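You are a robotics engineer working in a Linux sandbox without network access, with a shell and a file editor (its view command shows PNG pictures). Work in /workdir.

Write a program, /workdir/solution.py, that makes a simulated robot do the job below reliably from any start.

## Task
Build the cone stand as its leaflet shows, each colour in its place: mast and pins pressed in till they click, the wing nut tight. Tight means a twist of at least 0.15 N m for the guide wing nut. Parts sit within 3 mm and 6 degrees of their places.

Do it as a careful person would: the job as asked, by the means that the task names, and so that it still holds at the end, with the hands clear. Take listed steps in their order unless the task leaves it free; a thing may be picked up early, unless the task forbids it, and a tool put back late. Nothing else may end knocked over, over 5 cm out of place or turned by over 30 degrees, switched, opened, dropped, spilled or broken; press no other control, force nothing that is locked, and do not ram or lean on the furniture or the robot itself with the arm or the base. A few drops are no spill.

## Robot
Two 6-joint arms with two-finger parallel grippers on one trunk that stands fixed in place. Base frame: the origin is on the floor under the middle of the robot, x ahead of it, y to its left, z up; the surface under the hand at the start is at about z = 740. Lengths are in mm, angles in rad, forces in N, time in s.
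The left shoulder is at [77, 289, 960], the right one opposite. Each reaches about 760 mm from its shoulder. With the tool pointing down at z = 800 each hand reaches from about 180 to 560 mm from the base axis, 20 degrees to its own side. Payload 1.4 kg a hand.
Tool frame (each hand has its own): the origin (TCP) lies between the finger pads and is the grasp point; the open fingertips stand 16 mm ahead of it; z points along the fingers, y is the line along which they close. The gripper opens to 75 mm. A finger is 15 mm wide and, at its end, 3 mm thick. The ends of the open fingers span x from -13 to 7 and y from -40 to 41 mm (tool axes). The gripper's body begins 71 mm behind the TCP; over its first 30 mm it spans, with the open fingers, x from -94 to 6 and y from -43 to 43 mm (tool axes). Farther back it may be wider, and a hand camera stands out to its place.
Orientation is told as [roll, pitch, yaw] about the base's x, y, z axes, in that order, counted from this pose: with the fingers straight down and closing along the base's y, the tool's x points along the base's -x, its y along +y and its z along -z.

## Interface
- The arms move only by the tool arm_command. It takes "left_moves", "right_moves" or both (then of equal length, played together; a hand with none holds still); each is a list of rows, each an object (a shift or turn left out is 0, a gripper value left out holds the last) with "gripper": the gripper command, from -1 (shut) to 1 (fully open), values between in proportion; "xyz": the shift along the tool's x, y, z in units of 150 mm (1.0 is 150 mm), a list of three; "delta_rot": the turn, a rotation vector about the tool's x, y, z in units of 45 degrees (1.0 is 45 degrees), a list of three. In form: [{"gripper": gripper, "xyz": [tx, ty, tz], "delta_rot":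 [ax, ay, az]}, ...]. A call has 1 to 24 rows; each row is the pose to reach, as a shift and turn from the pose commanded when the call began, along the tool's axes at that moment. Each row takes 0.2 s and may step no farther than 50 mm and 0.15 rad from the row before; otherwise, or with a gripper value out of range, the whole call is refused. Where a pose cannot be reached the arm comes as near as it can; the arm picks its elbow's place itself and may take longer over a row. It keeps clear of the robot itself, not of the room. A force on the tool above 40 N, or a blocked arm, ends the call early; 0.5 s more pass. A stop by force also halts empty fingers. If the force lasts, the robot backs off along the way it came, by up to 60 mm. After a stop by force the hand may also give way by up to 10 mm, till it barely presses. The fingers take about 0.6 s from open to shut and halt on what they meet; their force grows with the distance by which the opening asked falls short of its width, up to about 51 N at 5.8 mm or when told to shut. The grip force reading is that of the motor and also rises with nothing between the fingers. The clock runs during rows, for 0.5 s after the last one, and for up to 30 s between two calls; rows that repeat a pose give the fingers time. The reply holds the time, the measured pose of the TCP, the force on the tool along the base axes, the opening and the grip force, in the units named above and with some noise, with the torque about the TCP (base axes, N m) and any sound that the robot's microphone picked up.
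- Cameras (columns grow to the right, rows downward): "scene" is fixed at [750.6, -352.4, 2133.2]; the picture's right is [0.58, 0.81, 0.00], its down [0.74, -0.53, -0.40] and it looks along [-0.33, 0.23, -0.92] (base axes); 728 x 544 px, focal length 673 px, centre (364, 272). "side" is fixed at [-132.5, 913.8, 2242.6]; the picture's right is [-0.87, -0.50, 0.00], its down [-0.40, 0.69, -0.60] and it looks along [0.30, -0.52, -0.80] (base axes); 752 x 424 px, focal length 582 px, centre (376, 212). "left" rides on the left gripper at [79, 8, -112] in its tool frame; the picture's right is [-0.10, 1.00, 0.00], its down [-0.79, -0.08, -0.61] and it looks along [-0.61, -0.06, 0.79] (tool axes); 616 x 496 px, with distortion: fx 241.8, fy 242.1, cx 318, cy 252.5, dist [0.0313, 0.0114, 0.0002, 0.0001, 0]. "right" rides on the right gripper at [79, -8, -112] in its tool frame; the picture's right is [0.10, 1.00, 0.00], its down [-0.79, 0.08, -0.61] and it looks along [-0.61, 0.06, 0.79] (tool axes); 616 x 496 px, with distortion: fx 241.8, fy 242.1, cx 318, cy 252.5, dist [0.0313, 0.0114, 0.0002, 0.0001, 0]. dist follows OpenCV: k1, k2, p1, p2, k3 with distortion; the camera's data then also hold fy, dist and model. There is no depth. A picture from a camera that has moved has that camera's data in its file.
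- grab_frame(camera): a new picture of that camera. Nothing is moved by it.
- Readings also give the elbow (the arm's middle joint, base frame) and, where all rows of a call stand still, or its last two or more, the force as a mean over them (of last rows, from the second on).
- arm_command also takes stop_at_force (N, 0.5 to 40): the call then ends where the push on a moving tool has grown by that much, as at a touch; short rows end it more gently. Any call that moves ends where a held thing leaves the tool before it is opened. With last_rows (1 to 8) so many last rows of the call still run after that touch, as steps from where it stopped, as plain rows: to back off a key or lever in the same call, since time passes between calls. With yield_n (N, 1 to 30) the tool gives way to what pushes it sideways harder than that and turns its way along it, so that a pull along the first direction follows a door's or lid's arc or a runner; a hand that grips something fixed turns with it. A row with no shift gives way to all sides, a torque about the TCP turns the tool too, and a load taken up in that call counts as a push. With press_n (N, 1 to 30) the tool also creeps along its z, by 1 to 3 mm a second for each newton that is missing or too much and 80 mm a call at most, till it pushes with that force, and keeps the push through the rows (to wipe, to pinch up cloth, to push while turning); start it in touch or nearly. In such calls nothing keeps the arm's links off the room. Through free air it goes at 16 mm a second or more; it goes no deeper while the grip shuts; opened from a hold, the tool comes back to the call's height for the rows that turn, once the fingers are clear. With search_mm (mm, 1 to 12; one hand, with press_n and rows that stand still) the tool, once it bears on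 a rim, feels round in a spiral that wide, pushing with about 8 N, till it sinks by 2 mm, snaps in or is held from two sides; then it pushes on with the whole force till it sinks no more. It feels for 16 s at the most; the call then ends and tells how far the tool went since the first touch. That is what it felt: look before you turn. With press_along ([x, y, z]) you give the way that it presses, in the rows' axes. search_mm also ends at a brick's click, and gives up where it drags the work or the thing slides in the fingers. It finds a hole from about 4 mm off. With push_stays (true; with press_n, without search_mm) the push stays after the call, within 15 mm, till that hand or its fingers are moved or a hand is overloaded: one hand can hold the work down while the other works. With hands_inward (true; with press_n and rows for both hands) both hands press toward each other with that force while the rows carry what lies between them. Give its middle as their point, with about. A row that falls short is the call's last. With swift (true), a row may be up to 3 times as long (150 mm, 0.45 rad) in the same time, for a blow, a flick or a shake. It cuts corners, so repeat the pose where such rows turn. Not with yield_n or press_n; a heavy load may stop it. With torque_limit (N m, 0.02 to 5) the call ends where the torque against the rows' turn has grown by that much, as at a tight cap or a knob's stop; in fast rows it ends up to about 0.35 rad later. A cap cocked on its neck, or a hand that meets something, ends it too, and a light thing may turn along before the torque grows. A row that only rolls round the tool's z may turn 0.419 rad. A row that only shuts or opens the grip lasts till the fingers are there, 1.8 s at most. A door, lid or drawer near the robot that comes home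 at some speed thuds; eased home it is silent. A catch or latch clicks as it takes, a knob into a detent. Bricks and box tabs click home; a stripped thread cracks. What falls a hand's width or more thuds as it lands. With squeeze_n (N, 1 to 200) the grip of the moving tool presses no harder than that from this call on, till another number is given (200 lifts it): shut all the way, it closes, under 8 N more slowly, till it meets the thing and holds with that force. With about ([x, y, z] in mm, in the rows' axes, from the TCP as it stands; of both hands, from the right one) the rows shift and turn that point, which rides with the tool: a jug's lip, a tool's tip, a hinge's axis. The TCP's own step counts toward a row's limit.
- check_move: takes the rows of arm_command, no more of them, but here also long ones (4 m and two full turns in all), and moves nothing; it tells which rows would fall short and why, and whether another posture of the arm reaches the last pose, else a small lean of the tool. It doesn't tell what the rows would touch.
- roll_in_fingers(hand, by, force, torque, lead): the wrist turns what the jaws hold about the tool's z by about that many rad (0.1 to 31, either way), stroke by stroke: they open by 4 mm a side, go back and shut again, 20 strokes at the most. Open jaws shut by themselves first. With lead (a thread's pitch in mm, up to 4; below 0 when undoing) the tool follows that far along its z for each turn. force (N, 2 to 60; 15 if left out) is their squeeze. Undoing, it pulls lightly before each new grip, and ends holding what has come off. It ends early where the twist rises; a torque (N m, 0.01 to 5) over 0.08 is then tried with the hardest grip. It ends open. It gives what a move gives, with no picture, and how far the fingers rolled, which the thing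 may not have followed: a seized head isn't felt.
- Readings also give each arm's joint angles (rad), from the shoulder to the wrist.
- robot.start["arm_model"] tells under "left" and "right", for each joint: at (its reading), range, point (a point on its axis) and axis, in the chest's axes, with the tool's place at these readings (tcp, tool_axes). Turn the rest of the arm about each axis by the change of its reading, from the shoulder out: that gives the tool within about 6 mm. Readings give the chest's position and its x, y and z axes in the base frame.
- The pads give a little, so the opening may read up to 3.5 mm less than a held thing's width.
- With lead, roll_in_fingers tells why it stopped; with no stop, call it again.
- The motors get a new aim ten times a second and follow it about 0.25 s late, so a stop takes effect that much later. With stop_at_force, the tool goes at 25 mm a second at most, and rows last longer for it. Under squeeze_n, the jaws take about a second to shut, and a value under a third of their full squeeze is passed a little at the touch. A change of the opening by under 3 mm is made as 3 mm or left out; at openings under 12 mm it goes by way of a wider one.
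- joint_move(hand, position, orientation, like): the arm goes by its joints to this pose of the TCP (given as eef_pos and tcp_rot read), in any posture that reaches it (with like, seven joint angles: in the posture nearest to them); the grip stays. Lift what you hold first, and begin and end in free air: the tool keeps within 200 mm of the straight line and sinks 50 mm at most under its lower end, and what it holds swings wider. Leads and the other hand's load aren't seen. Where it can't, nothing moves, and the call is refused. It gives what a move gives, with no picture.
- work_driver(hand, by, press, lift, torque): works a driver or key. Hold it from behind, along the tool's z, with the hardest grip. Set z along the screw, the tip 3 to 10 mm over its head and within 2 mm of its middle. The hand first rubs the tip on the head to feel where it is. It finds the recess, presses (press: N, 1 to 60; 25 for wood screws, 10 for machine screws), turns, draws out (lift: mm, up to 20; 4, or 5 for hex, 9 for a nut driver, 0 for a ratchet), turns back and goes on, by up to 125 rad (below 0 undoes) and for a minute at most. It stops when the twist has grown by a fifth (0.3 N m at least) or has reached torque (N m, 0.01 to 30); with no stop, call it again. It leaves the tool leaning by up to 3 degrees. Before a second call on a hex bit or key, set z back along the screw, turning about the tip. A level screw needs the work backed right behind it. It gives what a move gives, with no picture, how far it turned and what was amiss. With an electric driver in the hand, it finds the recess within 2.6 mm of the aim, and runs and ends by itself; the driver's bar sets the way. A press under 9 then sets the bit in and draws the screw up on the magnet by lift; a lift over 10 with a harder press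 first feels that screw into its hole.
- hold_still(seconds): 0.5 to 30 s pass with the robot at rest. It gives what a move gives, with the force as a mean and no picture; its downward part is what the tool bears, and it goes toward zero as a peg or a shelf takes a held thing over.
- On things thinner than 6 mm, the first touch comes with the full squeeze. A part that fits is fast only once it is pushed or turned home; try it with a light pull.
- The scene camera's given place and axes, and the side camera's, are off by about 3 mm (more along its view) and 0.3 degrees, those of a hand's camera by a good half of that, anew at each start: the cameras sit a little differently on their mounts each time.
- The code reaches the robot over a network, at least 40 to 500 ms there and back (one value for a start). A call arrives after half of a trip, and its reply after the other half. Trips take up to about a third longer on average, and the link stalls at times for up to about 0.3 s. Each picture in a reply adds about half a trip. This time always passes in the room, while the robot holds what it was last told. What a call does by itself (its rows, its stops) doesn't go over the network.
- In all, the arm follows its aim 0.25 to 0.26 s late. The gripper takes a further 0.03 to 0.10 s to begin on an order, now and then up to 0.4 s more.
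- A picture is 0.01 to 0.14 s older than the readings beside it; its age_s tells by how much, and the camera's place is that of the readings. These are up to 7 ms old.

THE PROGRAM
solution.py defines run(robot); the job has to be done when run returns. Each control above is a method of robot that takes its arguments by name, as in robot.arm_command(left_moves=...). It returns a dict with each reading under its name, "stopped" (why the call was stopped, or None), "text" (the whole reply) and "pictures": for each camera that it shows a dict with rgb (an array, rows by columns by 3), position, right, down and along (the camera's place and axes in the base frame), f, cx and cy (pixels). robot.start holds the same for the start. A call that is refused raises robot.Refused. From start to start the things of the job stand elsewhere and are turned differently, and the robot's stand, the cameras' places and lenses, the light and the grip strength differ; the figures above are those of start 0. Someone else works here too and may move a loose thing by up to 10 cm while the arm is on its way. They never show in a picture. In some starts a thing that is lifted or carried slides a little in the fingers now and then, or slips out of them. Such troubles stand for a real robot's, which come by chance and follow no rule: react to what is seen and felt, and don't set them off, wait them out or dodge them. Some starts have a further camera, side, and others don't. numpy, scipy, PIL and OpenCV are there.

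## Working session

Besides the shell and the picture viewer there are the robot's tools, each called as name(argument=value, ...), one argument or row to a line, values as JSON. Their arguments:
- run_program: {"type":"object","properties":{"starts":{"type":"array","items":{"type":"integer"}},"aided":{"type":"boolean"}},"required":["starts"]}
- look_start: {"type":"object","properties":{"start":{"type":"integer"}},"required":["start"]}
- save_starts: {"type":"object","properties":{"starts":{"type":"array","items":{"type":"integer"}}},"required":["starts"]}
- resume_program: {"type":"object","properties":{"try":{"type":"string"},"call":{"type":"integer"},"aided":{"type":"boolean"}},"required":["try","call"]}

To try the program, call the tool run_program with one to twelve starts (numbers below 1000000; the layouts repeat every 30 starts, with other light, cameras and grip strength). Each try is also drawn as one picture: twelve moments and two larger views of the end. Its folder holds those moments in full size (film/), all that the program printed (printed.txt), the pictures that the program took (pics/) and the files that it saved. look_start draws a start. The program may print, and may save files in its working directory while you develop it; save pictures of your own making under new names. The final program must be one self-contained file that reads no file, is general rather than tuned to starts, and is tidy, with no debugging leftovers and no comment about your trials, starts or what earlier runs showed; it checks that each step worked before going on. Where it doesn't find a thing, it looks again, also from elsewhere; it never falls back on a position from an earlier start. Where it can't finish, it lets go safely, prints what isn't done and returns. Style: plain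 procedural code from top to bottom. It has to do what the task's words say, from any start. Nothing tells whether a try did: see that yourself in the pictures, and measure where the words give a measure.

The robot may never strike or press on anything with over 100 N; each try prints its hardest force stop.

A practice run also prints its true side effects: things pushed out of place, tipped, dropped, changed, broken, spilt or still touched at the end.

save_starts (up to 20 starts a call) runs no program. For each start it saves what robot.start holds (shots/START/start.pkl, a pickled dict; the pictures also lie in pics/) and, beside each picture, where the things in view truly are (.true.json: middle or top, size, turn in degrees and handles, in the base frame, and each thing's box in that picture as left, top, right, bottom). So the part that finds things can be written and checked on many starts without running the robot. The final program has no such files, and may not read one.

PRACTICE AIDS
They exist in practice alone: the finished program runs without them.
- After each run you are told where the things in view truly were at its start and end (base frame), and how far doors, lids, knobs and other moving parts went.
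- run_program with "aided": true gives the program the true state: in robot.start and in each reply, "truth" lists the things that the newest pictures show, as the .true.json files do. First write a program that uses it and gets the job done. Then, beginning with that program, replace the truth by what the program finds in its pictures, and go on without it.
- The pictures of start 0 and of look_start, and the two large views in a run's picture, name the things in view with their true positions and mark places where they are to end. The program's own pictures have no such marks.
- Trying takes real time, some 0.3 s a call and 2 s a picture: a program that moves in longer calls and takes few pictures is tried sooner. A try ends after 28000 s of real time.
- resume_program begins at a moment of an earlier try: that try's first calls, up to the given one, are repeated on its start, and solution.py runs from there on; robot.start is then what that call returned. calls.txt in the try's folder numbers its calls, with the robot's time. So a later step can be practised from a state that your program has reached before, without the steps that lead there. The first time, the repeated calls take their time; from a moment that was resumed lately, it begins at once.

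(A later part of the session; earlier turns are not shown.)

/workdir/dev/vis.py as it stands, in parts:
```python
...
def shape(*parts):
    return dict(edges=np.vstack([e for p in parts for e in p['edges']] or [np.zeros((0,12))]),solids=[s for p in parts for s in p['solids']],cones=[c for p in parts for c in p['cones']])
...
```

```bash
cd /workdir; cat src/f_grasp.py src/g_job.py; cat dev/x11.py; cat dev/lib2.py
```

```text
# ---------------------------------------------------------------- ways to hold the parts

def grips(points, pitches, ahead, width, spare, yaws=(0,), best=20, cost=0.0):
    """Grips on points of the part that lie so far ahead of the TCP. Rows of (tool pose, ahead, width, opening, cost)."""
    return [(tool_pose(point, yaw * DEG, pitch * DEG) @ shift(-0.1 * ahead, 0, -ahead), ahead, width, width + 2 * spare,
             cost + abs(pitch - best) / 100 + 0.03 * i)
            for i, point in enumerate(points) for yaw in yaws for pitch in pitches]


def spins(count):
    return turn(Z, np.arange(count) * 2 * np.pi / count)


def handling(holds, alike, squeeze, lift, entry, leeway=2.0, dip=0.0, picks=None, seats=None):
    """Alike are the turns that leave the part the same; picks and seats, if given, the ones that will do there.
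    Lift frees the part from its peg, and entry is how far it slides into its place. A flat part is gripped
    with the fingertips on the floor, which may keep them as much as dip short of the grip."""
    poses, aheads, widths, openings, costs = map(np.array, zip(*holds))
    return Record(poses=poses, aheads=aheads, widths=widths, openings=openings, costs=costs, alike=alike, squeeze=squeeze, lift=lift,
                  entry=entry, leeway=leeway, dip=dip, picks=alike if picks is None else picks, seats=alike if seats is None else seats)


STEEP = range(-30, 66, 5)
ANY = range(-175, 181, 5)
FLIPPED = shift(z=14) @ UPSIDE_DOWN
SPOOL = handling(grips([(0, 0, 92)], range(-30, 76, 5), 2, 47, 12), spins(24), 20, 15, 65)
HANDLING = {
    'mast': handling(grips([(0, 0, z) for z in (85, 100, 115, 135, 150)], range(55, 96, 5), 7, 10, 9, best=60), spins(4), 200, 25, 35,
                     picks=np.vstack([spins(4) @ turn(Z, roll * DEG) for roll in (0, -8, 8, -16, 16)])),
    'collar': handling(grips([(0, 0, 9)], ANY, 10, 26, 8, best=45), np.vstack([spins(4), FLIPPED @ spins(4)]), 20, 15, 15),
    'pin': handling(grips([(0, 0, 42), (0, 0, 60)], range(-30, 91, 5), 3, 5.8, 10), spins(24), 200, 25, 12),
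    'dish': handling(grips([(0, 0, 12.5)], STEEP, 11, 17.4, 9), spins(24), 30, 15, 58),
    'pad': handling(grips([(0, 0, 5.5)], STEEP, 12, 55.4, 6), spins(24), 8, 15, 55, leeway=1.2),
    'holder': handling(grips([(0, 0, 40)], range(-30, 121, 5), 5, 36, 10), spins(24), 25, 15, 42),
    'gold': SPOOL, 'blue': SPOOL, 'white': SPOOL,
    'guide': handling(grips([(0, 0, 8)], STEEP, 9, 20, 8, yaws=(0, 180)), spins(1), 200, 25, 22),
    'washer': handling(grips([(0, 0, 2)], STEEP, 11, 18, 7), spins(24), 15, 15, 8, leeway=1.0),
    'nut': handling([grip for spare, cost in ((6, 0), (3.5, 0.5))
                     for grip in grips([(0, 0, 12)], range(-90, 161, 10), 9, 34.7, spare, (90,), 30, cost)],
                    spins(2), 30, 15, 5, dip=9.0, seats=spins(24)),
}
REACH_IN = 40.0
LET_GO = 8.0


def off_floor(thing, T, tools, openings):
    """The tool poses, raised where the fingertips would be lower than the underside of the thing at T."""
    tips = apply(tools, np.array([(-3, 0, 16), (6, 0, 16)]))[..., Z].min(-1) - abs(tools[..., Z, Y]) * (openings / 2 + 3.4)
    return shift(z=np.clip(apply(T, thing.model.skin)[:, Z].min() + 0.8 - tips, 0, HANDLING[thing.kind].dip)) @ tools


def holds_at(arm, thing, T, turns, rises, poses, openings, caution=1.0):
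    """For each of these grips, the cost of holding the thing at T and above it, turned in the best of these ways."""
    kept = thing.local, thing.parent
    thing.local, thing.parent = T, None
    openings = np.tile(openings, len(turns))
    tools = off_floor(thing, T, (T @ turns[:, None] @ poses).reshape(-1, 4, 4), openings)
    way = np.stack([tools @ shift(z=-back) for back in (0, REACH_IN / 2, REACH_IN)] + [shift(z=z) @ tools for z in rises])
    room, slopes = reach_room(arm, way).min(0), abs(tools[:, Z, Y])
    gaps = np.where((room > 0.01 + 0.03 * caution) & (slopes < 0.55), 40.0, -10.0)
    for i, tried in enumerate(way):
        for opening in np.unique(openings):
            left = (gaps > 2 * caution - 2) & (openings == opening)
            if left.any():
                gaps[left] = np.minimum(gaps[left], hand_gaps(arm, tried[left], opening, (thing,) * (i > 2), False, 4 + 4 * caution))
    thing.local, thing.parent = kept
    costs = 0.04 / (abs(room) + 0.03) + 1.5 / (np.maximum(gaps, 0) + 2) + 0.2 * abs(joints_at(arm, tools)[:, 5]) + 2 * slopes
    costs = np.where(gaps > 2 * caution - 2, costs, np.inf).reshape(len(turns), -1)
    return Record(costs=costs.min(0), turns=turns[costs.argmin(0)])


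def all_holds(thing, T, turns, rises, openings):
    return {hand: holds_at(arm, thing, T, turns, rises, HANDLING[thing.kind].poses, openings) for hand, arm in world.arms.items()}


def present_hold(arm, T, turns, rises, caution):
    """The cost of bringing the load to T as it truly sits in the fingers, and the turn that suits best, or None."""
    holds = holds_at(arm, arm.load, T, turns, rises, inverse(arm.load.local)[None], [arm.width + LET_GO], caution)
    return Record(cost=holds.costs[0], turn=holds.turns[0]) if np.isfinite(holds.costs[0]) else None


def best_hold(thing, here, there):
    """The cheapest hand and grip that will do at both places, or None."""
    choices = [(here[hand].costs + there[hand].costs + HANDLING[thing.kind].costs, hand) for hand in SIDE]
    costs, hand = min(choices, key=lambda choice: choice[0].min())
    i = costs.argmin()
    if np.isfinite(costs[i]):
        return Record(cost=costs[i], arm=world.arms[hand], grip=i, pick=here[hand].turns[i])
    return None


def resting_places(thing):
    """Places on the table where the thing could be put down, those with the most room for a hand first."""
    shape = thing.model
    x, y = np.meshgrid(np.arange(230, 620, 15), np.arange(-480, 481, 15))
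    spots = np.c_[x.ravel(), y.ravel(), np.full(x.size, TABLE + 6)]
    around = spots + 1.5 * min(shape.radius, 45) * round_about(8)[:, None]
    spots = spots[(on_table(around) & (floor_under(around) == TABLE)).all(0)]
    others = [other for other in known() if other.kind != 'table' and other is not thing]
    skins = np.vstack([apply(pose(other), other.model.skin) for other in others])
    low, high = (np.min([gaps_to(other, spots[None] + (0, 0, z), 0.0)[0] for other in others], 0) for z in (0, 110))
    high = np.minimum(high, cKDTree(skins).query(spots + (0, 0, 220))[0] - 30)
    reach = np.hypot(spots[:, X] - 60, abs(spots[:, Y]) - 300)
    handy = 2 * np.minimum(low - min(shape.radius, 45), 25) + 0.5 * np.minimum(high, 130) - 0.2 * abs(reach - 340)
    chosen = []
    for spot in spots[np.argsort(-handy)]:
        if len(chosen) < 12 and all(np.linalg.norm(spot - other) > 85 for other in chosen):
            chosen.append(spot)
    yaws = np.arange(0, 360, 45 if shape.repeats else 360) * DEG
    for spot in chosen:
        for rest in shape.rests[1::-1] if thing.kind in ('nut', 'collar') else shape.rests[:1]:
            for yaw in yaws[:len(yaws) // (shape.repeats or 1) if rest is UPRIGHT else None]:
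                T = laid_down(thing, shift(*spot) @ turn(Z, yaw) @ rest @ shift(*-shape.middle))
                skin = apply(T, shape.skin)
                if ball_gaps(None, skin[None], 0.0, (thing, *known('table')), other=False)[0] > 12 and on_table(skin).all():
                    yield T


def plan_stop(thing, first_leg, there):
    """A place on the table from which the thing can be taken to its seat, in one leg or else in two.
    first_leg tells the hold by which it gets to a place. Returns that hold and the place."""
    how = HANDLING[thing.kind]
    stops, plans = [], []
    for T in resting_places(thing):
        holds = all_holds(thing, T, how.alike, (25,), how.openings)
        first, last = first_leg(T, holds), best_hold(thing, holds, there)
        stops.append((T, holds, first, last))
        if first and last:
            plans.append((first.cost + last.cost, first, T))
            if len(plans) > 3:
                break
    if not plans:
        plans = [(first.cost + last.cost, first, T) for T, holds, first, _ in stops if first
                 for _, others, _, last in stops if last and best_hold(thing, holds, others)]
    if not plans:
        raise Trouble(f'no way to take the {thing.kind} to its place')
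    return min(plans, key=lambda plan: plan[0])[1:]


def plan_pick(thing, there):
    """The hold that takes the thing to its seat or, if none does that, to a place from which one does."""
    how = HANDLING[thing.kind]
    here = all_holds(thing, pose(thing), how.picks, (how.lift,), how.openings)
    return best_hold(thing, here, there) or plan_stop(thing, lambda T, holds: best_hold(thing, here, holds), there)[0]


# ---------------------------------------------------------------- picking up

def set_grip(arm, opening, rows=1, **options):
    return command(arm, np.tile(arm.q + arm.lead, (rows, 1)), opening, **options)


def grasp_pose(thing, hold):
    how = HANDLING[thing.kind]
    return off_floor(thing, pose(thing), pose(thing) @ hold.pick @ how.poses[hold.grip], how.openings[hold.grip])


def check_load(arm, picture=None):
    """Looks where the thing sits in the fingers, in which it may have slid, and at what lies round it."""
    thing, gripped = arm.load, inverse(arm.nominal)
    picture = picture or photograph(arm.hand)[0]
    loosen(thing, doubt((0.25, 0.1, 0.25), (0.1, 0.3, 0.2)), gripped)
    quality, amount = fit([picture], [thing], trial=True).get(thing, (1, 0))
    if quality < 0.6:
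        home_in(thing, [picture], doubt((3, 0.3, 3), (1, 5, 2)), gripped)
    review([picture])
    log('in hand', show(thing.local @ gripped), sig(thing, arm.tool))


def pick_up(thing, hold):
    arm, how = hold.arm, HANDLING[thing.kind]
    world.work = thing
    make_way(arm)
    arm.opening = opening = how.openings[hold.grip]
    planned = grasp_pose(thing, hold)
    travel(arm, joints_at(arm, planned @ shift(z=-REACH_IN)), opening)
    for back in (14, 2):
        picture, = photograph(arm.hand)
        seen = review([picture])
        if thing.kind == 'mast':
            follow_mast(thing, picture)
        log('moved', show(inverse(planned) @ grasp_pose(thing, hold)), sig(thing, arm.tool))
        if thing not in seen or np.linalg.norm(pose_step(inverse(planned) @ grasp_pose(thing, hold)) / doubt(8, 10)) > 1:
            raise Trouble(f'the {thing.kind} is not where it was')
        glide(arm, grasp_pose(thing, hold) @ shift(z=-back))
    settle(arm, grasp_pose(thing, hold), np.zeros(3), np.array([1.8, 1.8, how.leeway]))
    if how.dip:
        glide(arm, shift(z=-2) @ grasp_pose(thing, hold), 3, touching=True)
    arm.width, arm.nominal = how.widths[hold.grip], inverse(how.poses[hold.grip])
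    arm.grip_point = np.array([0, 0, how.aheads[hold.grip]])
    log('off', show(inverse(grasp_pose(thing, hold)) @ pose(arm.tool)))
    set_grip(arm, 0, squeeze_n=how.squeeze)
    if not -4 < arm.opening - arm.width < 2.5:
        set_grip(arm, opening)
        glide(arm, planned @ shift(z=-REACH_IN), 7)
        raise Trouble(f'the fingers missed the {thing.kind}')
    arm.load = thing
    attach(thing, arm.tool, hold.pick)
    loosen(thing, doubt((0.4, 3, 0.4), (5, 0.5, 3)), inverse(arm.nominal))
    glide(arm, shift(z=how.lift) @ pose(arm.tool), 5)
    assume(thing, arm.tool, arm.nominal, doubt((50, 0.3, 50), (0.7, 90, 1)), inverse(arm.nominal))
    check_load(arm)


# ---------------------------------------------------------------- putting in place

def seat_pose(seat):
    return pose(seat.parent) @ seat.local


def tool_over(arm, seat, height, aside=(0, 0)):
    """The tool's pose that holds its load so high over the seat."""
    return seat_pose(seat) @ shift(*aside, height) @ inverse(arm.load.local)


def tip_of(thing):
    return np.array([[0, 0, thing.model.skin[:, Z].min()]])


def offset_from(seat, thing):
    """Where the thing's lower end is, counted from where it belongs."""
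    return (apply(inverse(seat_pose(seat)) @ pose(thing), tip_of(thing)) - tip_of(thing))[0]


def aim(arm, seat, height, aside=(0, 0), slack=0.8):
    settle(arm, tool_over(arm, seat, height, aside), apply(arm.load.local, tip_of(arm.load))[0], np.array([slack, slack, 2.5]))


def hover(arm, seat, height):
    """Brings the load over its seat, and down to just above that height."""
    travel(arm, joints_at(arm, tool_over(arm, seat, height + 12)))
    for above, slack in ((8, 3.0), (4, 0.8)):
        check_load(arm)
        log('rel', show(inverse(seat_pose(seat)) @ pose(arm.load)), sig(arm.load, seat.parent))
        aim(arm, seat, height + above, slack=slack)


def watch(arm):
    """Has the other hand's camera look at the load's lower end from the side."""
    point = apply(pose(arm.load), tip_of(arm.load))[0]
    own = unit(pose(world.cameras[arm.hand])[:3, 3] - point)
    picture = look_at(world.arms[OTHER[arm.hand]], point, 150, [own], steep=0.4)
    if picture:
        check_load(arm, picture)


def sink(arm, seat, aside, force):
    """Slides the load down as far as a light push takes it. Returns its height over the seat."""
    height = offset_from(seat, arm.load)[Z]
    while height > -1:
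        drop = min(height + 4, 10)
        glide(arm, tool_over(arm, seat, height - drop, aside), 4, touching=True)
        if height - offset_from(seat, arm.load)[Z] < 0.6 * drop:
            push(arm, force, 2)
        before, (*aside, height) = height, offset_from(seat, arm.load)
        log('   sink', np.r_[aside, height], rpy(inverse(seat_pose(seat)) @ pose(arm.load)))
        if before - height < 2:
            break
    return height


ASIDE = np.vstack([[0, 0, 0], 1.4 * round_about(6), 2.8 * round_about(10)])[:, :2]


def lower(arm, seat, enough, force=3.0):
    """Lowers the load to its seat. Where it catches, it is lifted a little and tried again close by."""
    height = sink(arm, seat, (0, 0), force)
    for count, aside in enumerate(ASIDE):
        if height < enough:
            return
        glide(arm, shift(z=4) @ pose(arm.tool), 4)
        if count == 0:
            watch(arm)
            log('rel', show(inverse(seat_pose(seat)) @ pose(arm.load)), sig(arm.load, seat.parent))
        aim(arm, seat, offset_from(seat, arm.load)[Z], aside, 0.6)
        height = sink(arm, seat, aside, force)
    raise Trouble(f'the {arm.load.kind} does not go into its place')


def press_home(arm):
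    """Presses ever harder till the click is heard."""
    clicked = False
    for force in (10, 16, 21, 25, 29, 33):
        reply = push(arm, force)
        clicked = 'snap' in reply['text'] or 'click' in reply['text']
        if clicked or reply['stopped']:
            break
    push(arm, 0)
    return clicked


def let_go(arm, parent=None):
    """Eases off, opens the fingers and draws them back."""
    push(arm, 0)
    thing, arm.load = arm.load, None
    attach(thing, parent)
    set_grip(arm, arm.width + LET_GO)
    glide(arm, pose(arm.tool) @ shift(z=-REACH_IN), 7)
    return thing


def set_down(arm, there):
    """Lays the load on the table, where a better grip can be had, and looks how it has come to rest."""
    thing = arm.load
    hold, T = plan_stop(thing, lambda T, _: present_hold(arm, T, HANDLING[thing.kind].alike, (25,), 0.5), there)
    T = T @ hold.turn
    log('STOP', show(T))
    travel(arm, joints_at(arm, shift(z=20) @ T @ inverse(thing.local)))
    check_load(arm)
    for height in (6, -1):
        glide(arm, shift(z=height) @ T @ inverse(thing.local), 4, touching=height < 0)
    let_go(arm)
    if not examine(thing, middle_of(thing), 30):
        raise Trouble(f'the {thing.kind} is not where it was put down')


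def take(thing, seat):
    """Gets the thing into a hand that can bring it to its seat, by way of the table if need be.
    Returns the arm and the seat, turned to suit the grip."""
    how = HANDLING[thing.kind]
    rises = (how.entry / 2, how.entry + 13)
    there = all_holds(thing, seat_pose(seat), how.seats, rises, how.widths + LET_GO)
    for _ in range(4):
        hold = plan_pick(thing, there)
        log('PLAN', thing.kind, hold.arm.hand, hold.grip, '%.1f' % hold.cost, show(grasp_pose(thing, hold)))
        pick_up(thing, hold)
        onward = present_hold(hold.arm, seat_pose(seat), how.seats, rises, 0)
        if onward:
            return hold.arm, Record(parent=seat.parent, local=seat.local @ onward.turn)
        set_down(hold.arm, there)
        log('lies', show(pose(thing)))
    raise Trouble(f'no good grip on the {thing.kind}')
def rel(name,seat,thing): log(name,'rel',show(inverse(seat_pose(seat))@pose(thing)),sig(thing,seat.parent))
def body(robot):
    mast,=known('mast'); nut,=known('nut'); how=HANDLING['nut']
    log('examine',examine(nut,middle_of(nut),30),show(pose(nut))); checkpoint('examined')
    seat=Record(parent=mast,local=shift(z=MAST_LENGTH+14))
    _all=all_holds; P=np.tile(np.arange(-90,161,10),2)
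    def restricted(thing,T,turns,rises,openings):
        h=_all(thing,T,turns,rises,openings)
        if T[2,3]>900:
            for x in h.values(): x.costs[(P<30)|(P>90)]=np.inf
        return h
    globals()['all_holds']=restricted
    _ph=present_hold
    globals()['present_hold']=lambda arm,T,*a: None if T[2,3]>900 and not 25*DEG<np.arccos(-inverse(arm.load.local)[2,2])*np.sign(-inverse(arm.load.local)[2,0])<100*DEG else _ph(arm,T,*a)
    arm,seat=take(nut,seat); hover(arm,seat,8); checkpoint('above nut')
    sink(arm,seat,(0,0),3); watch(arm); rel('watch',seat,nut)
    yaws=np.arange(-180,181,10); tools=seat_pose(seat)@turn(Z,yaws*DEG)@shift(z=5)@inverse(nut.local); log('range',yaws[reach_room(arm,tools)>0.02])
def rel(name,seat,thing): log(name,'rel',show(inverse(seat_pose(seat))@pose(thing)),sig(thing,seat.parent))
```

```bash
cd /workdir; cat dev/mk.py dev/w.py dev/rp.py dev/sub.py dev/x10.py; cat dev/draw.py; ls runs/022_start0 runs/024_start0 runs/030_start0 | head -120
```

```text
"""mk.py experiment.py [checkpoint.bin] -> solution.py"""
import sys,glob,base64,re
src=''.join(open(f).read() for f in sorted(glob.glob('/workdir/src/[a-z]_*.py')))
src=src.replace('\ndef run(robot)','\ndef real_run(robot)')
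out=src+'\n\n'+open('/workdir/dev/draw.py').read()+open('/workdir/dev/w.py').read()+'\n'+open(sys.argv[1]).read()
saved=None
if len(sys.argv)>2: saved=(int(re.search(r'ck_(\d+)',sys.argv[2]).group(1)),base64.b64encode(open(sys.argv[2],'rb').read()).decode())
out+=f'\nSAVED={saved!r}\n'+"def run(robot): dev_main(robot, body, SAVED) if robot.start['t']>1 or 'gather' not in globals() else dev_main(robot, gather)\n"
open('/workdir/solution.py','w').write(out); compile(out,'s','exec')


# ================================================================ development wrapper
import pickle, io, zlib, base64, time, traceback, os
np.set_printoptions(precision=2, suppress=True, linewidth=200)
class _P(pickle.Pickler):
    def persistent_id(s, o):
        if o is Record: return 'Record'
        if o is world.robot: return 'robot'
        if isinstance(o, Record):
            for k, m in MODELS.items():
                if o is m: return 'M' + k
    def reducer_override(s, o):
        return (Record, (), o.__dict__) if isinstance(o, Record) else NotImplemented
class _U(pickle.Unpickler):
    def persistent_load(s, i): return Record if i == 'Record' else s.robot if i == 'robot' else MODELS[i[1:]]
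def dump_world():
    b = io.BytesIO(); _P(b).dump(world.__dict__); return zlib.compress(b.getvalue(), 1)
def load_world(data, robot):
    u = _U(io.BytesIO(zlib.decompress(data))); u.robot = robot; world.__dict__.clear(); world.__dict__.update(u.load())
DEV = Record(n=0, lines=[], tape=[], shots=True, truth=None, t0=time.process_time(), last=None, w0=time.time())
def log(*a): DEV.lines.append(f'[{DEV.n}] ' + ' '.join(str(x) for x in a))
def checkpoint(name=''):
    open(f'ck_{DEV.n:04d}.bin', 'wb').write(dump_world()); log('CHECKPOINT', name, 'cpu %.0f wall %.0f' % (time.process_time() - DEV.t0, time.time() - DEV.w0)); flush()
def flush():
    open('log.txt', 'w').write('\n'.join(DEV.lines) + '\n')
class Spy:
    def __init__(s, r): s.r, s.start, s.Refused = r, r.start, r.Refused
    def __getattr__(s, name):
        def call(**k):
            DEV.n += 1
            try: rep = getattr(s.r, name)(**k)
            except s.Refused as e:
                log('REFUSED', name, e); DEV.tape.append((name, k, str(e))); raise
            DEV.truth = rep.get('truth', DEV.truth)
            DEV.tape.append((name, k, {a: ({c: {**p, 'rgb': cv2.imencode('.png', p['rgb'], [cv2.IMWRITE_PNG_COMPRESSION, 1])[1]} for c, p in v.items()} if a == 'pictures' else v) for a, v in rep.items()}))
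            if name != 'grab_frame' and 'left_eef_pos' in rep:
                DEV.last = rep
                for h in SIDE:
                    if h + '_moves' in k or k.get('hand') == h:
                        extra = [l for l in rep['text'].split('\n') if not l.startswith(('left', 'right', 'chest', 't:'))]
                        log('   ', h[0], len(k.get(h + '_moves', ())), {a: (np.round(v, 2).tolist() if a != 'hand' else v) for a, v in k.items() if not a.endswith('_moves')} or '', 't', rep['t'], rep[h + '_eef_pos'], 'F', rep[h + '_ft_force'], 'M', rep[h + '_moment'], 'w', rep[h + '_width'], rep[h + '_finger_force'], *extra)
            return rep
        return call
_fit = fit
def fit(pictures, things=None, trial=False):
    v = _fit(pictures, things, trial)
    if trial: return v
    if DEV.shots:
        for p in pictures:
            cv2.imwrite(f'o{DEV.n:04d}_{p.name}.jpg', drawn(p, 1.5), [cv2.IMWRITE_JPEG_QUALITY, 85])
    log('  fit', '+'.join(p.name for p in pictures), ' '.join(f'{t.kind[:4]}:{q:.2f}/{a:.0f}' for t, (q, a) in v.items() if t.kind != 'finger' and (q < 0.55 or things is not None or t is getattr(world, 'work', None))))
    return v
def dev_main(robot, body, saved=None):
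    spy = Spy(robot)
    try:
        if saved:
            DEV.n = saved[0]; load_world(base64.b64decode(saved[1]), spy)
        body(spy)
    except Exception:
        tb = traceback.format_exc(); print(tb[-700:]); log(tb)
    try: checkpoint('end')
    except Exception: flush()
    pickle.dump((robot.start, saved, DEV.tape), open('tape.pkl', 'wb'))
def list_things():
    for t in world.things: log(t.kind, None if t.local is None else show(pose(t)), sig(t, world.base) if t.local is not None else '')
"""offline: load sources + wrapper; ck(path) restores a checkpoint; Tape replays a run"""
import sys,glob,os,pickle
g=sys.modules['__main__'].__dict__
for f in sorted(glob.glob('/workdir/src/[a-z]_*.py'))+['/workdir/dev/draw.py','/workdir/dev/w.py']:
    exec(compile(open(f).read(),f,'exec'),g)
exec('''
class Refused(Exception): pass
class Done(BaseException): pass
def untape(rep):
    if isinstance(rep,str): raise Refused(rep)
    return {**rep,'pictures':{c:{**p,'rgb':cv2.imdecode(p['rgb'],1)} for c,p in rep.get('pictures',{}).items()}}
class Tape:
    Refused=Refused
    def __init__(s,run,at=None):
        s.start,s.saved,s.tape=pickle.load(open(run+'/tape.pkl','rb')); s.first=s.saved[0] if s.saved else 0; s.i=0 if at is None else at-s.first
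    def reply(s,n): return untape(s.tape[n-1-s.first][2])
    def picture(s,n):
        (name,data),=s.reply(n)['pictures'].items(); return develop(name,data)
    def __getattr__(s,name):
        def call(**k):
            if s.i>=len(s.tape) or s.tape[s.i][0]!=name: print('tape ends/diverges at',s.i+s.first+1,name); raise Done
            s.i+=1; return untape(s.tape[s.i-1][2])
        return call
def ck(path):
    run=os.path.dirname(path); n=int(path[-8:-4]); t=Tape(run,n); DEV.n=n; load_world(open(path,'rb').read(),Spy(t)); os.makedirs('/tmp/rp',exist_ok=True); os.chdir('/tmp/rp'); return t
def out(): print('\\n'.join(l[:230] for l in DEV.lines)); DEV.lines.clear()
''',g)
def sub(p,*pairs):
    p='/workdir/src/'+[f for f in __import__('os').listdir('/workdir/src') if f.startswith(p)][0] if len(p)==1 else p
    s=open(p).read()
    for a,b in zip(pairs[::2],pairs[1::2]):
        assert s.count(a)==1,(p,a,s.count(a)); s=s.replace(a,b)
    open(p,'w').write(s)
def rel(name,seat,thing): log(name,'rel',show(inverse(seat_pose(seat))@pose(thing)),sig(thing,seat.parent))
def gather(robot):
    set_up(robot); survey(); checkpoint('survey')
    nut,=[t for t in world.things if t.kind=='nut']; nut.local=None; arm=world.arms['right']
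    fold(arm,-1.3); scene=photograph('scene'); checkpoint('scene')
    spots=[]
    for score,T,_ in search(nut,scene,pose(world.base)[:3,3]+(0,-260,0),(330,260),rests=nut.model.rests[:2],seeds=25):
        c=apply(T,nut.model.middle[None])[0]
        if all(np.linalg.norm(c-o)>60 for o in spots) and len(spots)<3: spots.append(c); log('cand %.2f'%score,c)
    for i,c in enumerate(spots):
        p=look_at(arm,c,150)
        if not p: continue
        review([p]); checkpoint('look %d'%i)
        g=search(nut,[p],c,35,rests=nut.model.rests[:3])
        log('close',g[0][0] if g else None)
        if g and g[0][0]>0.3:
            c=apply(g[0][1],nut.model.middle[None])[0]; ds=[p.direction]
            for d in (125,125):
                p=look_at(arm,c,d,ds,steep=0.85)
                if p: review([p]); ds.append(p.direction); checkpoint('more %d'%i)
            if g[0][0]>0.42: break
def body(robot):
    mast,=known('mast'); nut,=known('nut'); how=HANDLING['nut']
    put(nut,shift(298.3,52,746.9)@turn(Z,42.3*DEG)@turn(Y,16*DEG)@LYING,doubt((1,1,.5),2))
    seat=Record(parent=mast,local=shift(z=MAST_LENGTH+14))
    arm,seat=take(nut,seat); hover(arm,seat,8); checkpoint('above nut')
    sink(arm,seat,(0,0),3); watch(arm); rel('watch',seat,nut)
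    yaws=np.arange(-180,181,10); tools=seat_pose(seat)@turn(Z,yaws*DEG)@shift(z=5)@inverse(nut.local); log('range',yaws[reach_room(arm,tools)>0.02])
def drawn(picture,scale=2,things=None,crop=None,labels=True):
    im=np.clip(picture.rgb[...,::-1],0,255).astype(np.uint8)
    im=cv2.resize(im,None,fx=scale,fy=scale,interpolation=cv2.INTER_CUBIC)
    picture.pose_now=picture.pose
    for sight in sights_of(picture,known() if things is None else things):
        px=project(picture,apply(sight.view,sight.samples[:,:3]))
        px=(px+0.5)*scale-0.5
        for p in px: cv2.circle(im,(int(p[0]*16),int(p[1]*16)),8 if scale<3 else 12,(0,255,255) if sight.thing.kind!='finger' else (255,0,255),-1,cv2.LINE_AA,4)
        if labels: cv2.putText(im,sight.thing.kind,(int(px[:,0].mean()),int(px[:,1].min())-3),0,0.4,(0,255,0),1)
    for t in known('table','leaflet'):
        v=inverse(picture.pose)@pose(t); p=apply(v,t.model.edges[:,:3]); p=p[p[:,2]>30]
        for p in (project(picture,p)+0.5)*scale-0.5: cv2.circle(im,(int(p[0]),int(p[1])),1,(255,255,0),-1)
    return im
def rpy(T): return np.round(Rotation.from_matrix(T[:3,:3]).as_euler('xyz')/DEG,1)
def show(T): return f'{np.round(T[:3,3],1)} {rpy(T)}'
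def sig(frame,rel=None):
    rows=sway(frame)
    if rel is not None: rows=rows-carry_over(inverse(pose(rel))@pose(frame))@sway(rel)
    s=np.sqrt(np.maximum(np.diag(rows@world.cov@rows.T),0)); return np.round(np.r_[s[:3],s[3:]/DEG],2)
runs/022_start0:
calls.txt
ck_0075.bin
ck_0084.bin
ck_0102.bin
ck_0109.bin
film
film.png
log.txt
o0063_right.jpg
o0065_right.jpg
o0070_right.jpg
o0072_right.jpg
o0074_right.jpg
o0084_right.jpg
o0087_right.jpg
o0089_right.jpg
o0093_right.jpg
o0096_right.jpg
o0098_right.jpg
o0109_right.jpg
pics
printed.txt
solution.py
tape.pkl

runs/024_start0:
calls.txt
ck_0114.bin
film
film.png
log.txt
o0111_right.jpg
o0114_right.jpg
pics
printed.txt
solution.py
tape.pkl

runs/030_start0:
calls.txt
ck_0143.bin
ck_0170.bin
film
film.png
log.txt
o0141_left.jpg
o0143_left.jpg
o0148_right.jpg
o0150_right.jpg
o0156_right.jpg
o0158_right.jpg
o0168_left.jpg
o0170_left.jpg
pics
printed.txt
solution.py
tape.pkl
```

View /workdir/start0/pics/000_scene.png

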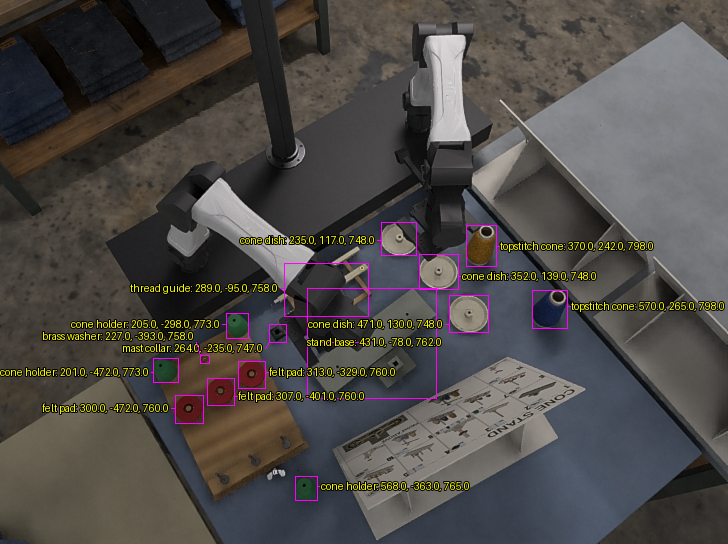

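```bash
cd /workdir; grep -n "fit" runs/029_start7/log.txt | head -40; ls runs/029_start7 runs/029_start7/pics; cat dev/mont.py; ls /tmp/*.png 2>/dev/null | head -40
```

```text
5:[5]   fit scene base:0.90/257
6:[5]   fit scene 
7:[5]   fit scene 
8:[5]   fit scene boar:0.71/265
9:[5]   fit scene rack:0.76/270
10:[5]   fit scene mast:0.89/176
12:[5]   fit scene guid:0.89/260
13:[5]   fit scene hold:0.83/42
14:[5]   fit scene hold:0.81/41
15:[5]   fit scene hold:0.81/40
16:[5]   fit scene dish:0.90/93
17:[5]   fit scene dish:0.89/92
18:[5]   fit scene dish:0.88/90
19:[5]   fit scene gold:0.86/113
20:[5]   fit scene blue:0.83/105
21:[5]   fit scene whit:0.79/118
22:[5]   fit scene coll:0.20/40
25:[8]   fit left coll:0.39/56
27:[10]   fit left whit:0.54/62 coll:0.34/99
29:[12]   fit left coll:0.12/16 pin:0.46/40 wash:0.54/34
32:[15]   fit right wash:0.53/24
34:[17]   fit right 
36:[19]   fit right 
44:[24]   fit right hold:0.40/132
48:[26]   fit right hold:0.41/88
52:[29]   fit right pin:0.37/46
runs/029_start7:
calls.txt
ck_0019.bin
ck_0022.bin
ck_0024.bin
ck_0026.bin
ck_0029.bin
film
film.png
log.txt
o0005_scene.jpg
o0008_left.jpg
o0010_left.jpg
o0012_left.jpg
o0015_right.jpg
o0017_right.jpg
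o0019_right.jpg
o0024_right.jpg
o0026_right.jpg
o0029_right.jpg
pics
printed.txt
solution.py
tape.pkl

runs/029_start7/pics:
000_left.json
000_left.png
000_right.json
000_right.png
000_scene.json
000_scene.png
000_side.json
000_side.png
007_scene.json
007_scene.png
011_left.json
011_left.png
014_left.json
014_left.png
017_left.json
017_left.png
021_right.json
021_right.png
024_right.json
024_right.png
027_right.json
027_right.png
031_scene.json
031_scene.png
034_right.json
034_right.png
036_right.json
036_right.png
040_right.json
040_right.png
import cv2,numpy as np,sys
def mont(ims,cols,w=None):
    h=max(i.shape[0] for i in ims); W=max(i.shape[1] for i in ims)
    rows=(len(ims)+cols-1)//cols
    out=np.zeros((rows*h,cols*W,3),np.uint8)
    for k,i in enumerate(ims):
        r,c=divmod(k,cols); out[r*h:r*h+i.shape[0],c*W:c*W+i.shape[1]]=i
    return out
if __name__=='__main__':
    out=sys.argv[1]; cols=int(sys.argv[2]); sc=float(sys.argv[3])
    ims=[]
    for f in sys.argv[4:]:
        i=cv2.imread(f); i=cv2.resize(i,None,fx=sc,fy=sc,interpolation=cv2.INTER_AREA if sc<1 else cv2.INTER_CUBIC)
        cv2.putText(i,f[-32:],(3,14),0,0.45,(0,255,255),1); ims.append(i)
    cv2.imwrite(out,mont(ims,cols))
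/tmp/a.png
/tmp/h11.png
/tmp/h12.png
/tmp/h19.png
/tmp/h24.png
/tmp/h29.png
/tmp/m.png
/tmp/nut00.png
/tmp/nut01.png
/tmp/nut02.png
/tmp/nut03.png
/tmp/nut04.png
/tmp/nut05.png
/tmp/nut06.png
/tmp/nut07.png
/tmp/nut08.png
/tmp/nut09.png
/tmp/nut10.png
/tmp/nut11.png
/tmp/nut12.png
/tmp/nut13.png
/tmp/nut14.png
/tmp/nut15.png
/tmp/nut16.png
/tmp/nut17.png
/tmp/nut18.png
/tmp/nut19.png
/tmp/nut20.png
/tmp/nut21.png
/tmp/nut22.png
/tmp/nut23.png
/tmp/nut24.png
/tmp/nut26.png
/tmp/nut27.png
/tmp/nut28.png
/tmp/nut29.png
/tmp/o0.png
/tmp/o1.png
/tmp/o10.png
/tmp/o11.png
```

```bash
cd /workdir; python3 dev/mont.py /tmp/a.png 2 1 runs/029_start7/o0017_right.jpg runs/029_start7/o0024_right.jpg runs/029_start7/o0026_right.jpg runs/029_start7/o0029_right.jpg; cat runs/029_start7/pics/../printed.txt | head; cat shots/0/pics/000_scene.true.json | head -60
```

```text
{"time_s": 0.0, "things": [{"name": "stand base", "centre": [431.0, -78.0, 762.0], "size": [290.0, 140.0, 45.0], "yaw": -87.0, "tilt": 0, "foot_top_z": [740.0, 785.0], "box": [307, 288, 436, 398]}, {"name": "cone dish", "centre": [235.0, 117.0, 748.0], "size": [86.0, 86.0, 16.0], "yaw": 106.0, "tilt": 0, "foot_top_z": [740.0, 756.0], "box": [381, 222, 416, 255]}, {"name": "felt pad", "centre": [313.0, -329.0, 760.0], "size": [56.0, 53.0, 6.0], "yaw": 175.0, "tilt": 0, "foot_top_z": [757.0, 763.0], "box": [238, 361, 265, 388]}, {"name": "cone holder", "centre": [568.0, -363.0, 765.0], "size": [44.0, 44.0, 50.0], "yaw": -36.0, "tilt": 0, "foot_top_z": [740.0, 790.0], "box": [295, 476, 317, 500]}, {"name": "topstitch cone", "centre": [370.0, 242.0, 798.0], "size": [62.0, 59.0, 115.0], "yaw": -61.0, "tilt": 0, "foot_top_z": [740.0, 855.0], "box": [466, 225, 496, 266]}, {"name": "cone dish", "centre": [352.0, 139.0, 748.0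], "size": [86.0, 86.0, 16.0], "yaw": -178.0, "tilt": 0, "foot_top_z": [740.0, 756.0], "box": [419, 254, 458, 289]}, {"name": "felt pad", "centre": [307.0, -401.0, 760.0], "size": [56.0, 53.0, 6.0], "yaw": 175.0, "tilt": 0, "foot_top_z": [757.0, 763.0], "box": [207, 378, 234, 405]}, {"name": "cone holder", "centre": [205.0, -298.0, 773.0], "size": [44.0, 44.0, 50.0], "yaw": -157.0, "tilt": 0, "foot_top_z": [748.0, 798.0], "box": [226, 313, 248, 338]}, {"name": "topstitch cone", "centre": [570.0, 265.0, 798.0], "size": [62.0, 59.0, 115.0], "yaw": -121.0, "tilt": 0, "foot_top_z": [740.0, 855.0], "box": [532, 290, 567, 328]}, {"name": "cone dish", "centre": [471.0, 130.0, 748.0], "size": [86.0, 86.0, 16.0], "yaw": 180.0, "tilt": 0, "foot_top_z": [740.0, 756.0], "box": [449, 295, 488, 332]}, {"name": "felt pad", "centre": [300.0, -472.0, 760.0], "size": [56.0, 53.0, 6.0], "yaw": 175.0, "tilt": 0, "foot_top_z": [757.0, 763.0], "box": [175, 395, 203, 423]}, {"name": "cone holder", "centre": [201.0, -472.0, 773.0], "size": [44.0, 44.0, 50.0], "yaw": 108.0, "tilt": 0, "foot_top_z": [748.0, 798.0], "box": [153, 358, 178, 382]}, {"name": "topstitch cone", "centre": [231.0, 228.0, 798.0], "size": [62.0, 59.0, 115.0], "yaw": 128.0, "tilt": 0, "foot_top_z": [740.0, 855.0]}, {"name": "mast collar", "centre": [264.0, -235.0, 747.0], "size": [26.0, 26.0, 14.0], "yaw": -93.0, "tilt": 0, "foot_top_z": [740.0, 754.0], "box": [269, 324, 286, 342]}, {"name": "thread guide", "centre": [289.0, -95.0, 758.0], "size": [216.0, 92.0, 12.0], "yaw": -90.0, "tilt": 0, "foot_top_z": [752.0, 764.0], "box": [284, 263, 368, 316]}, {"name": "brass washer", "centre": [227.0, -393.0, 758.0], "size": [18.0, 18.0, 2.0], "yaw": 175.0, "tilt": 0, "foot_top_z": [757.0, 759.0], "box": [200, 355, 209, 363]}]}
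```

View /tmp/a.png

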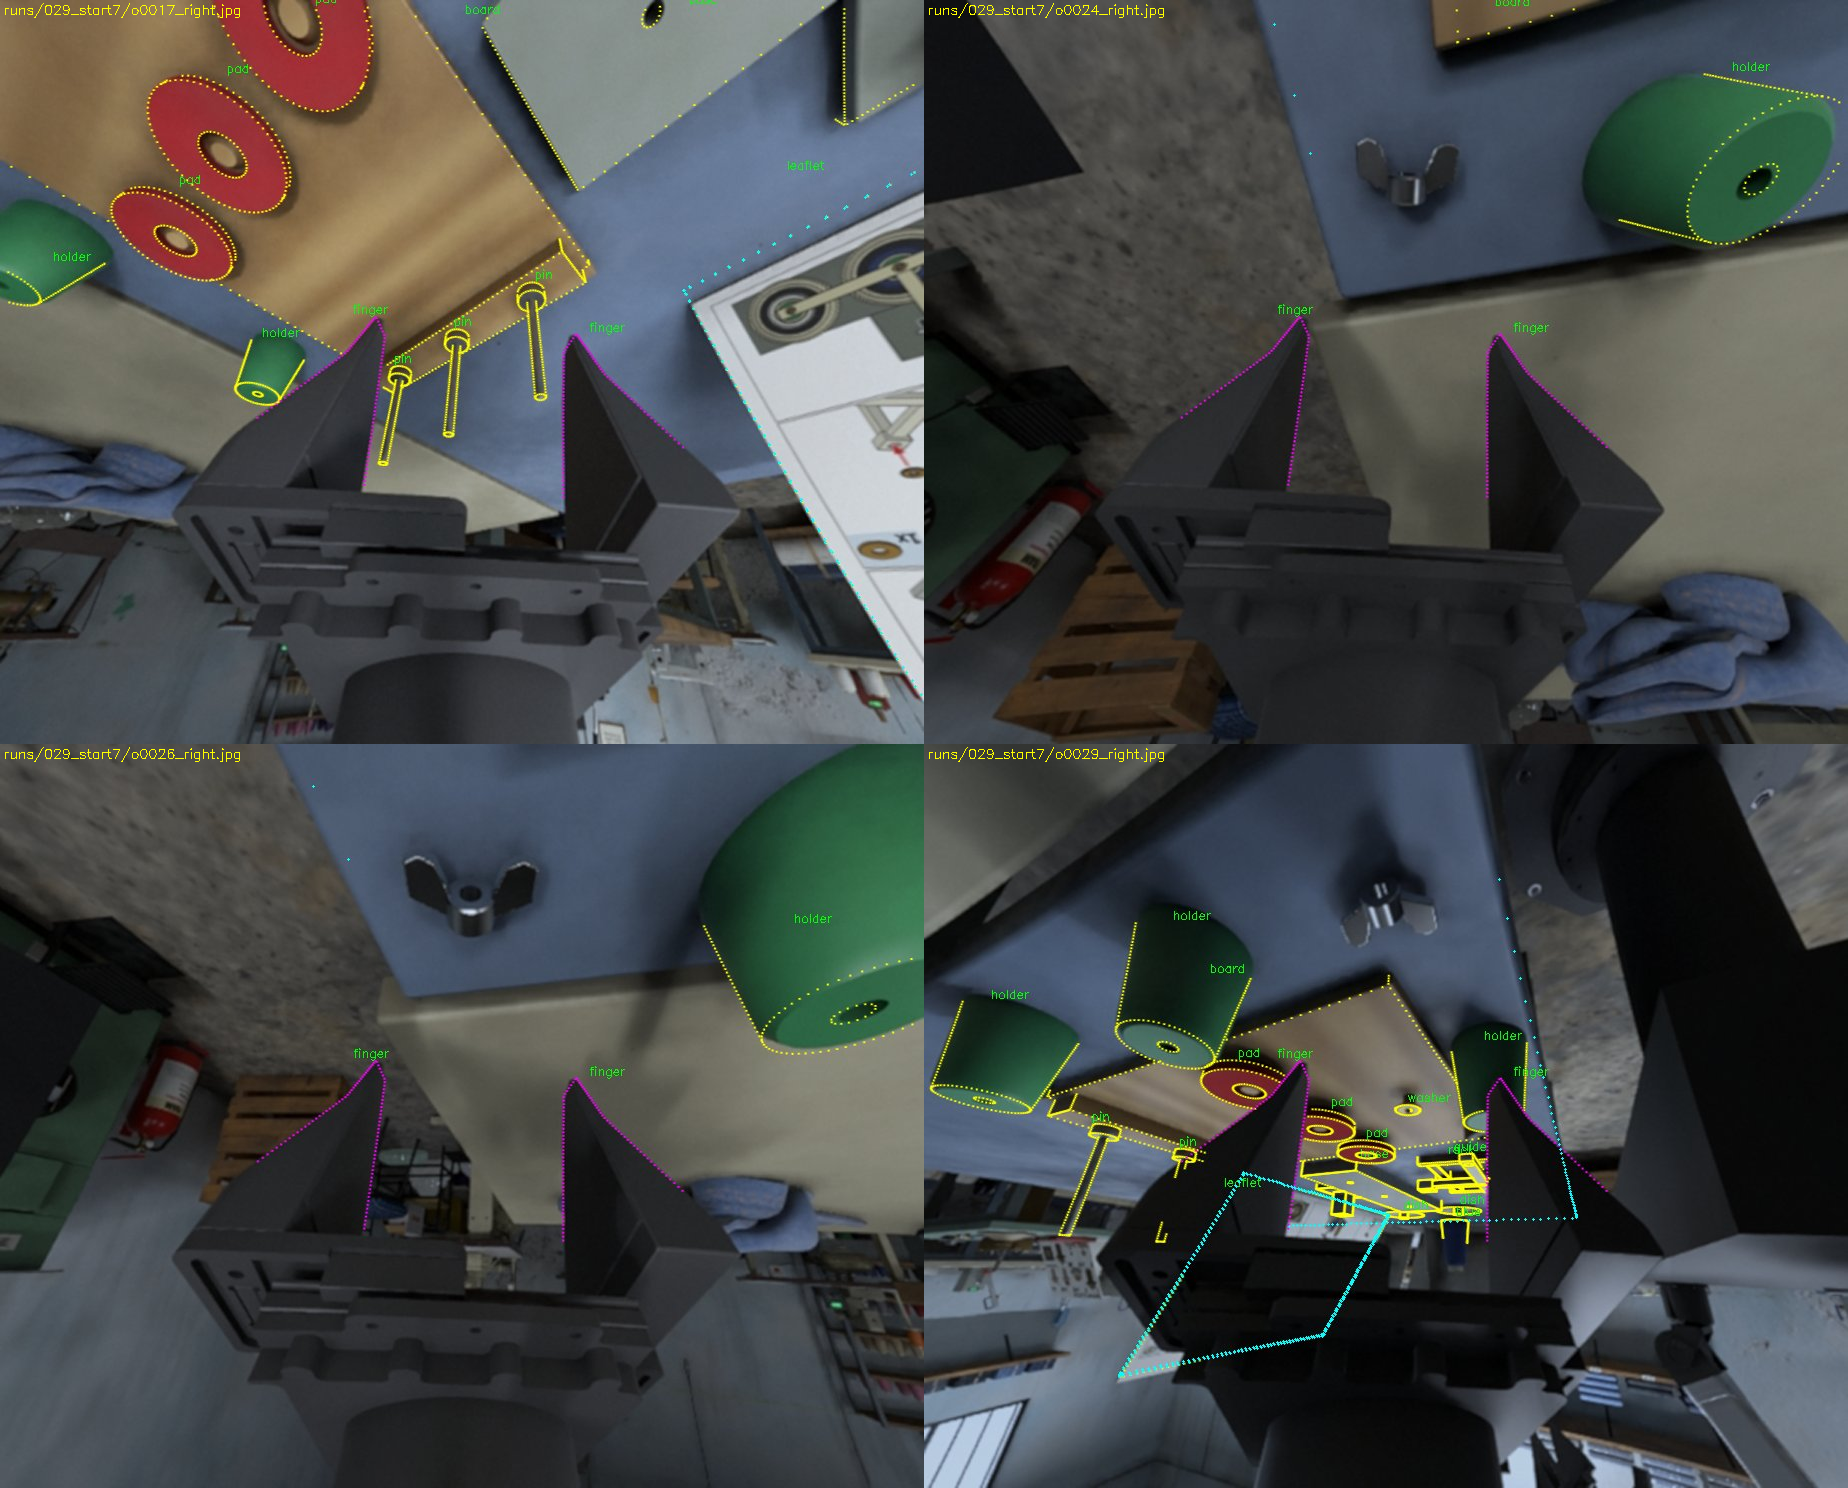

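```bash
cd /workdir; cat > /tmp/z.py <<'E'
import cv2,numpy as np,sys
sys.path.insert(0,'/workdir/dev'); from mont import mont
a=cv2.imread('runs/029_start7/pics/034_right.png')[30:190,420:616]
b=cv2.imread('runs/029_start7/pics/036_right.png')[30:230,430:616]
c=cv2.imread('runs/029_start7/pics/040_right.png')[90:260,0:240]
f=lambda i:cv2.resize(np.clip((i/255.)**0.6*255,0,255).astype(np.uint8),None,fx=3,fy=3,interpolation=cv2.INTER_CUBIC)
cv2.imwrite('/tmp/a.png',np.hstack([cv2.copyMakeBorder(f(i),0,600-3*i.shape[0],0,0,0) for i in (a,b,c)]))
E
python3 /tmp/z.py
```

```text
(no output)
```

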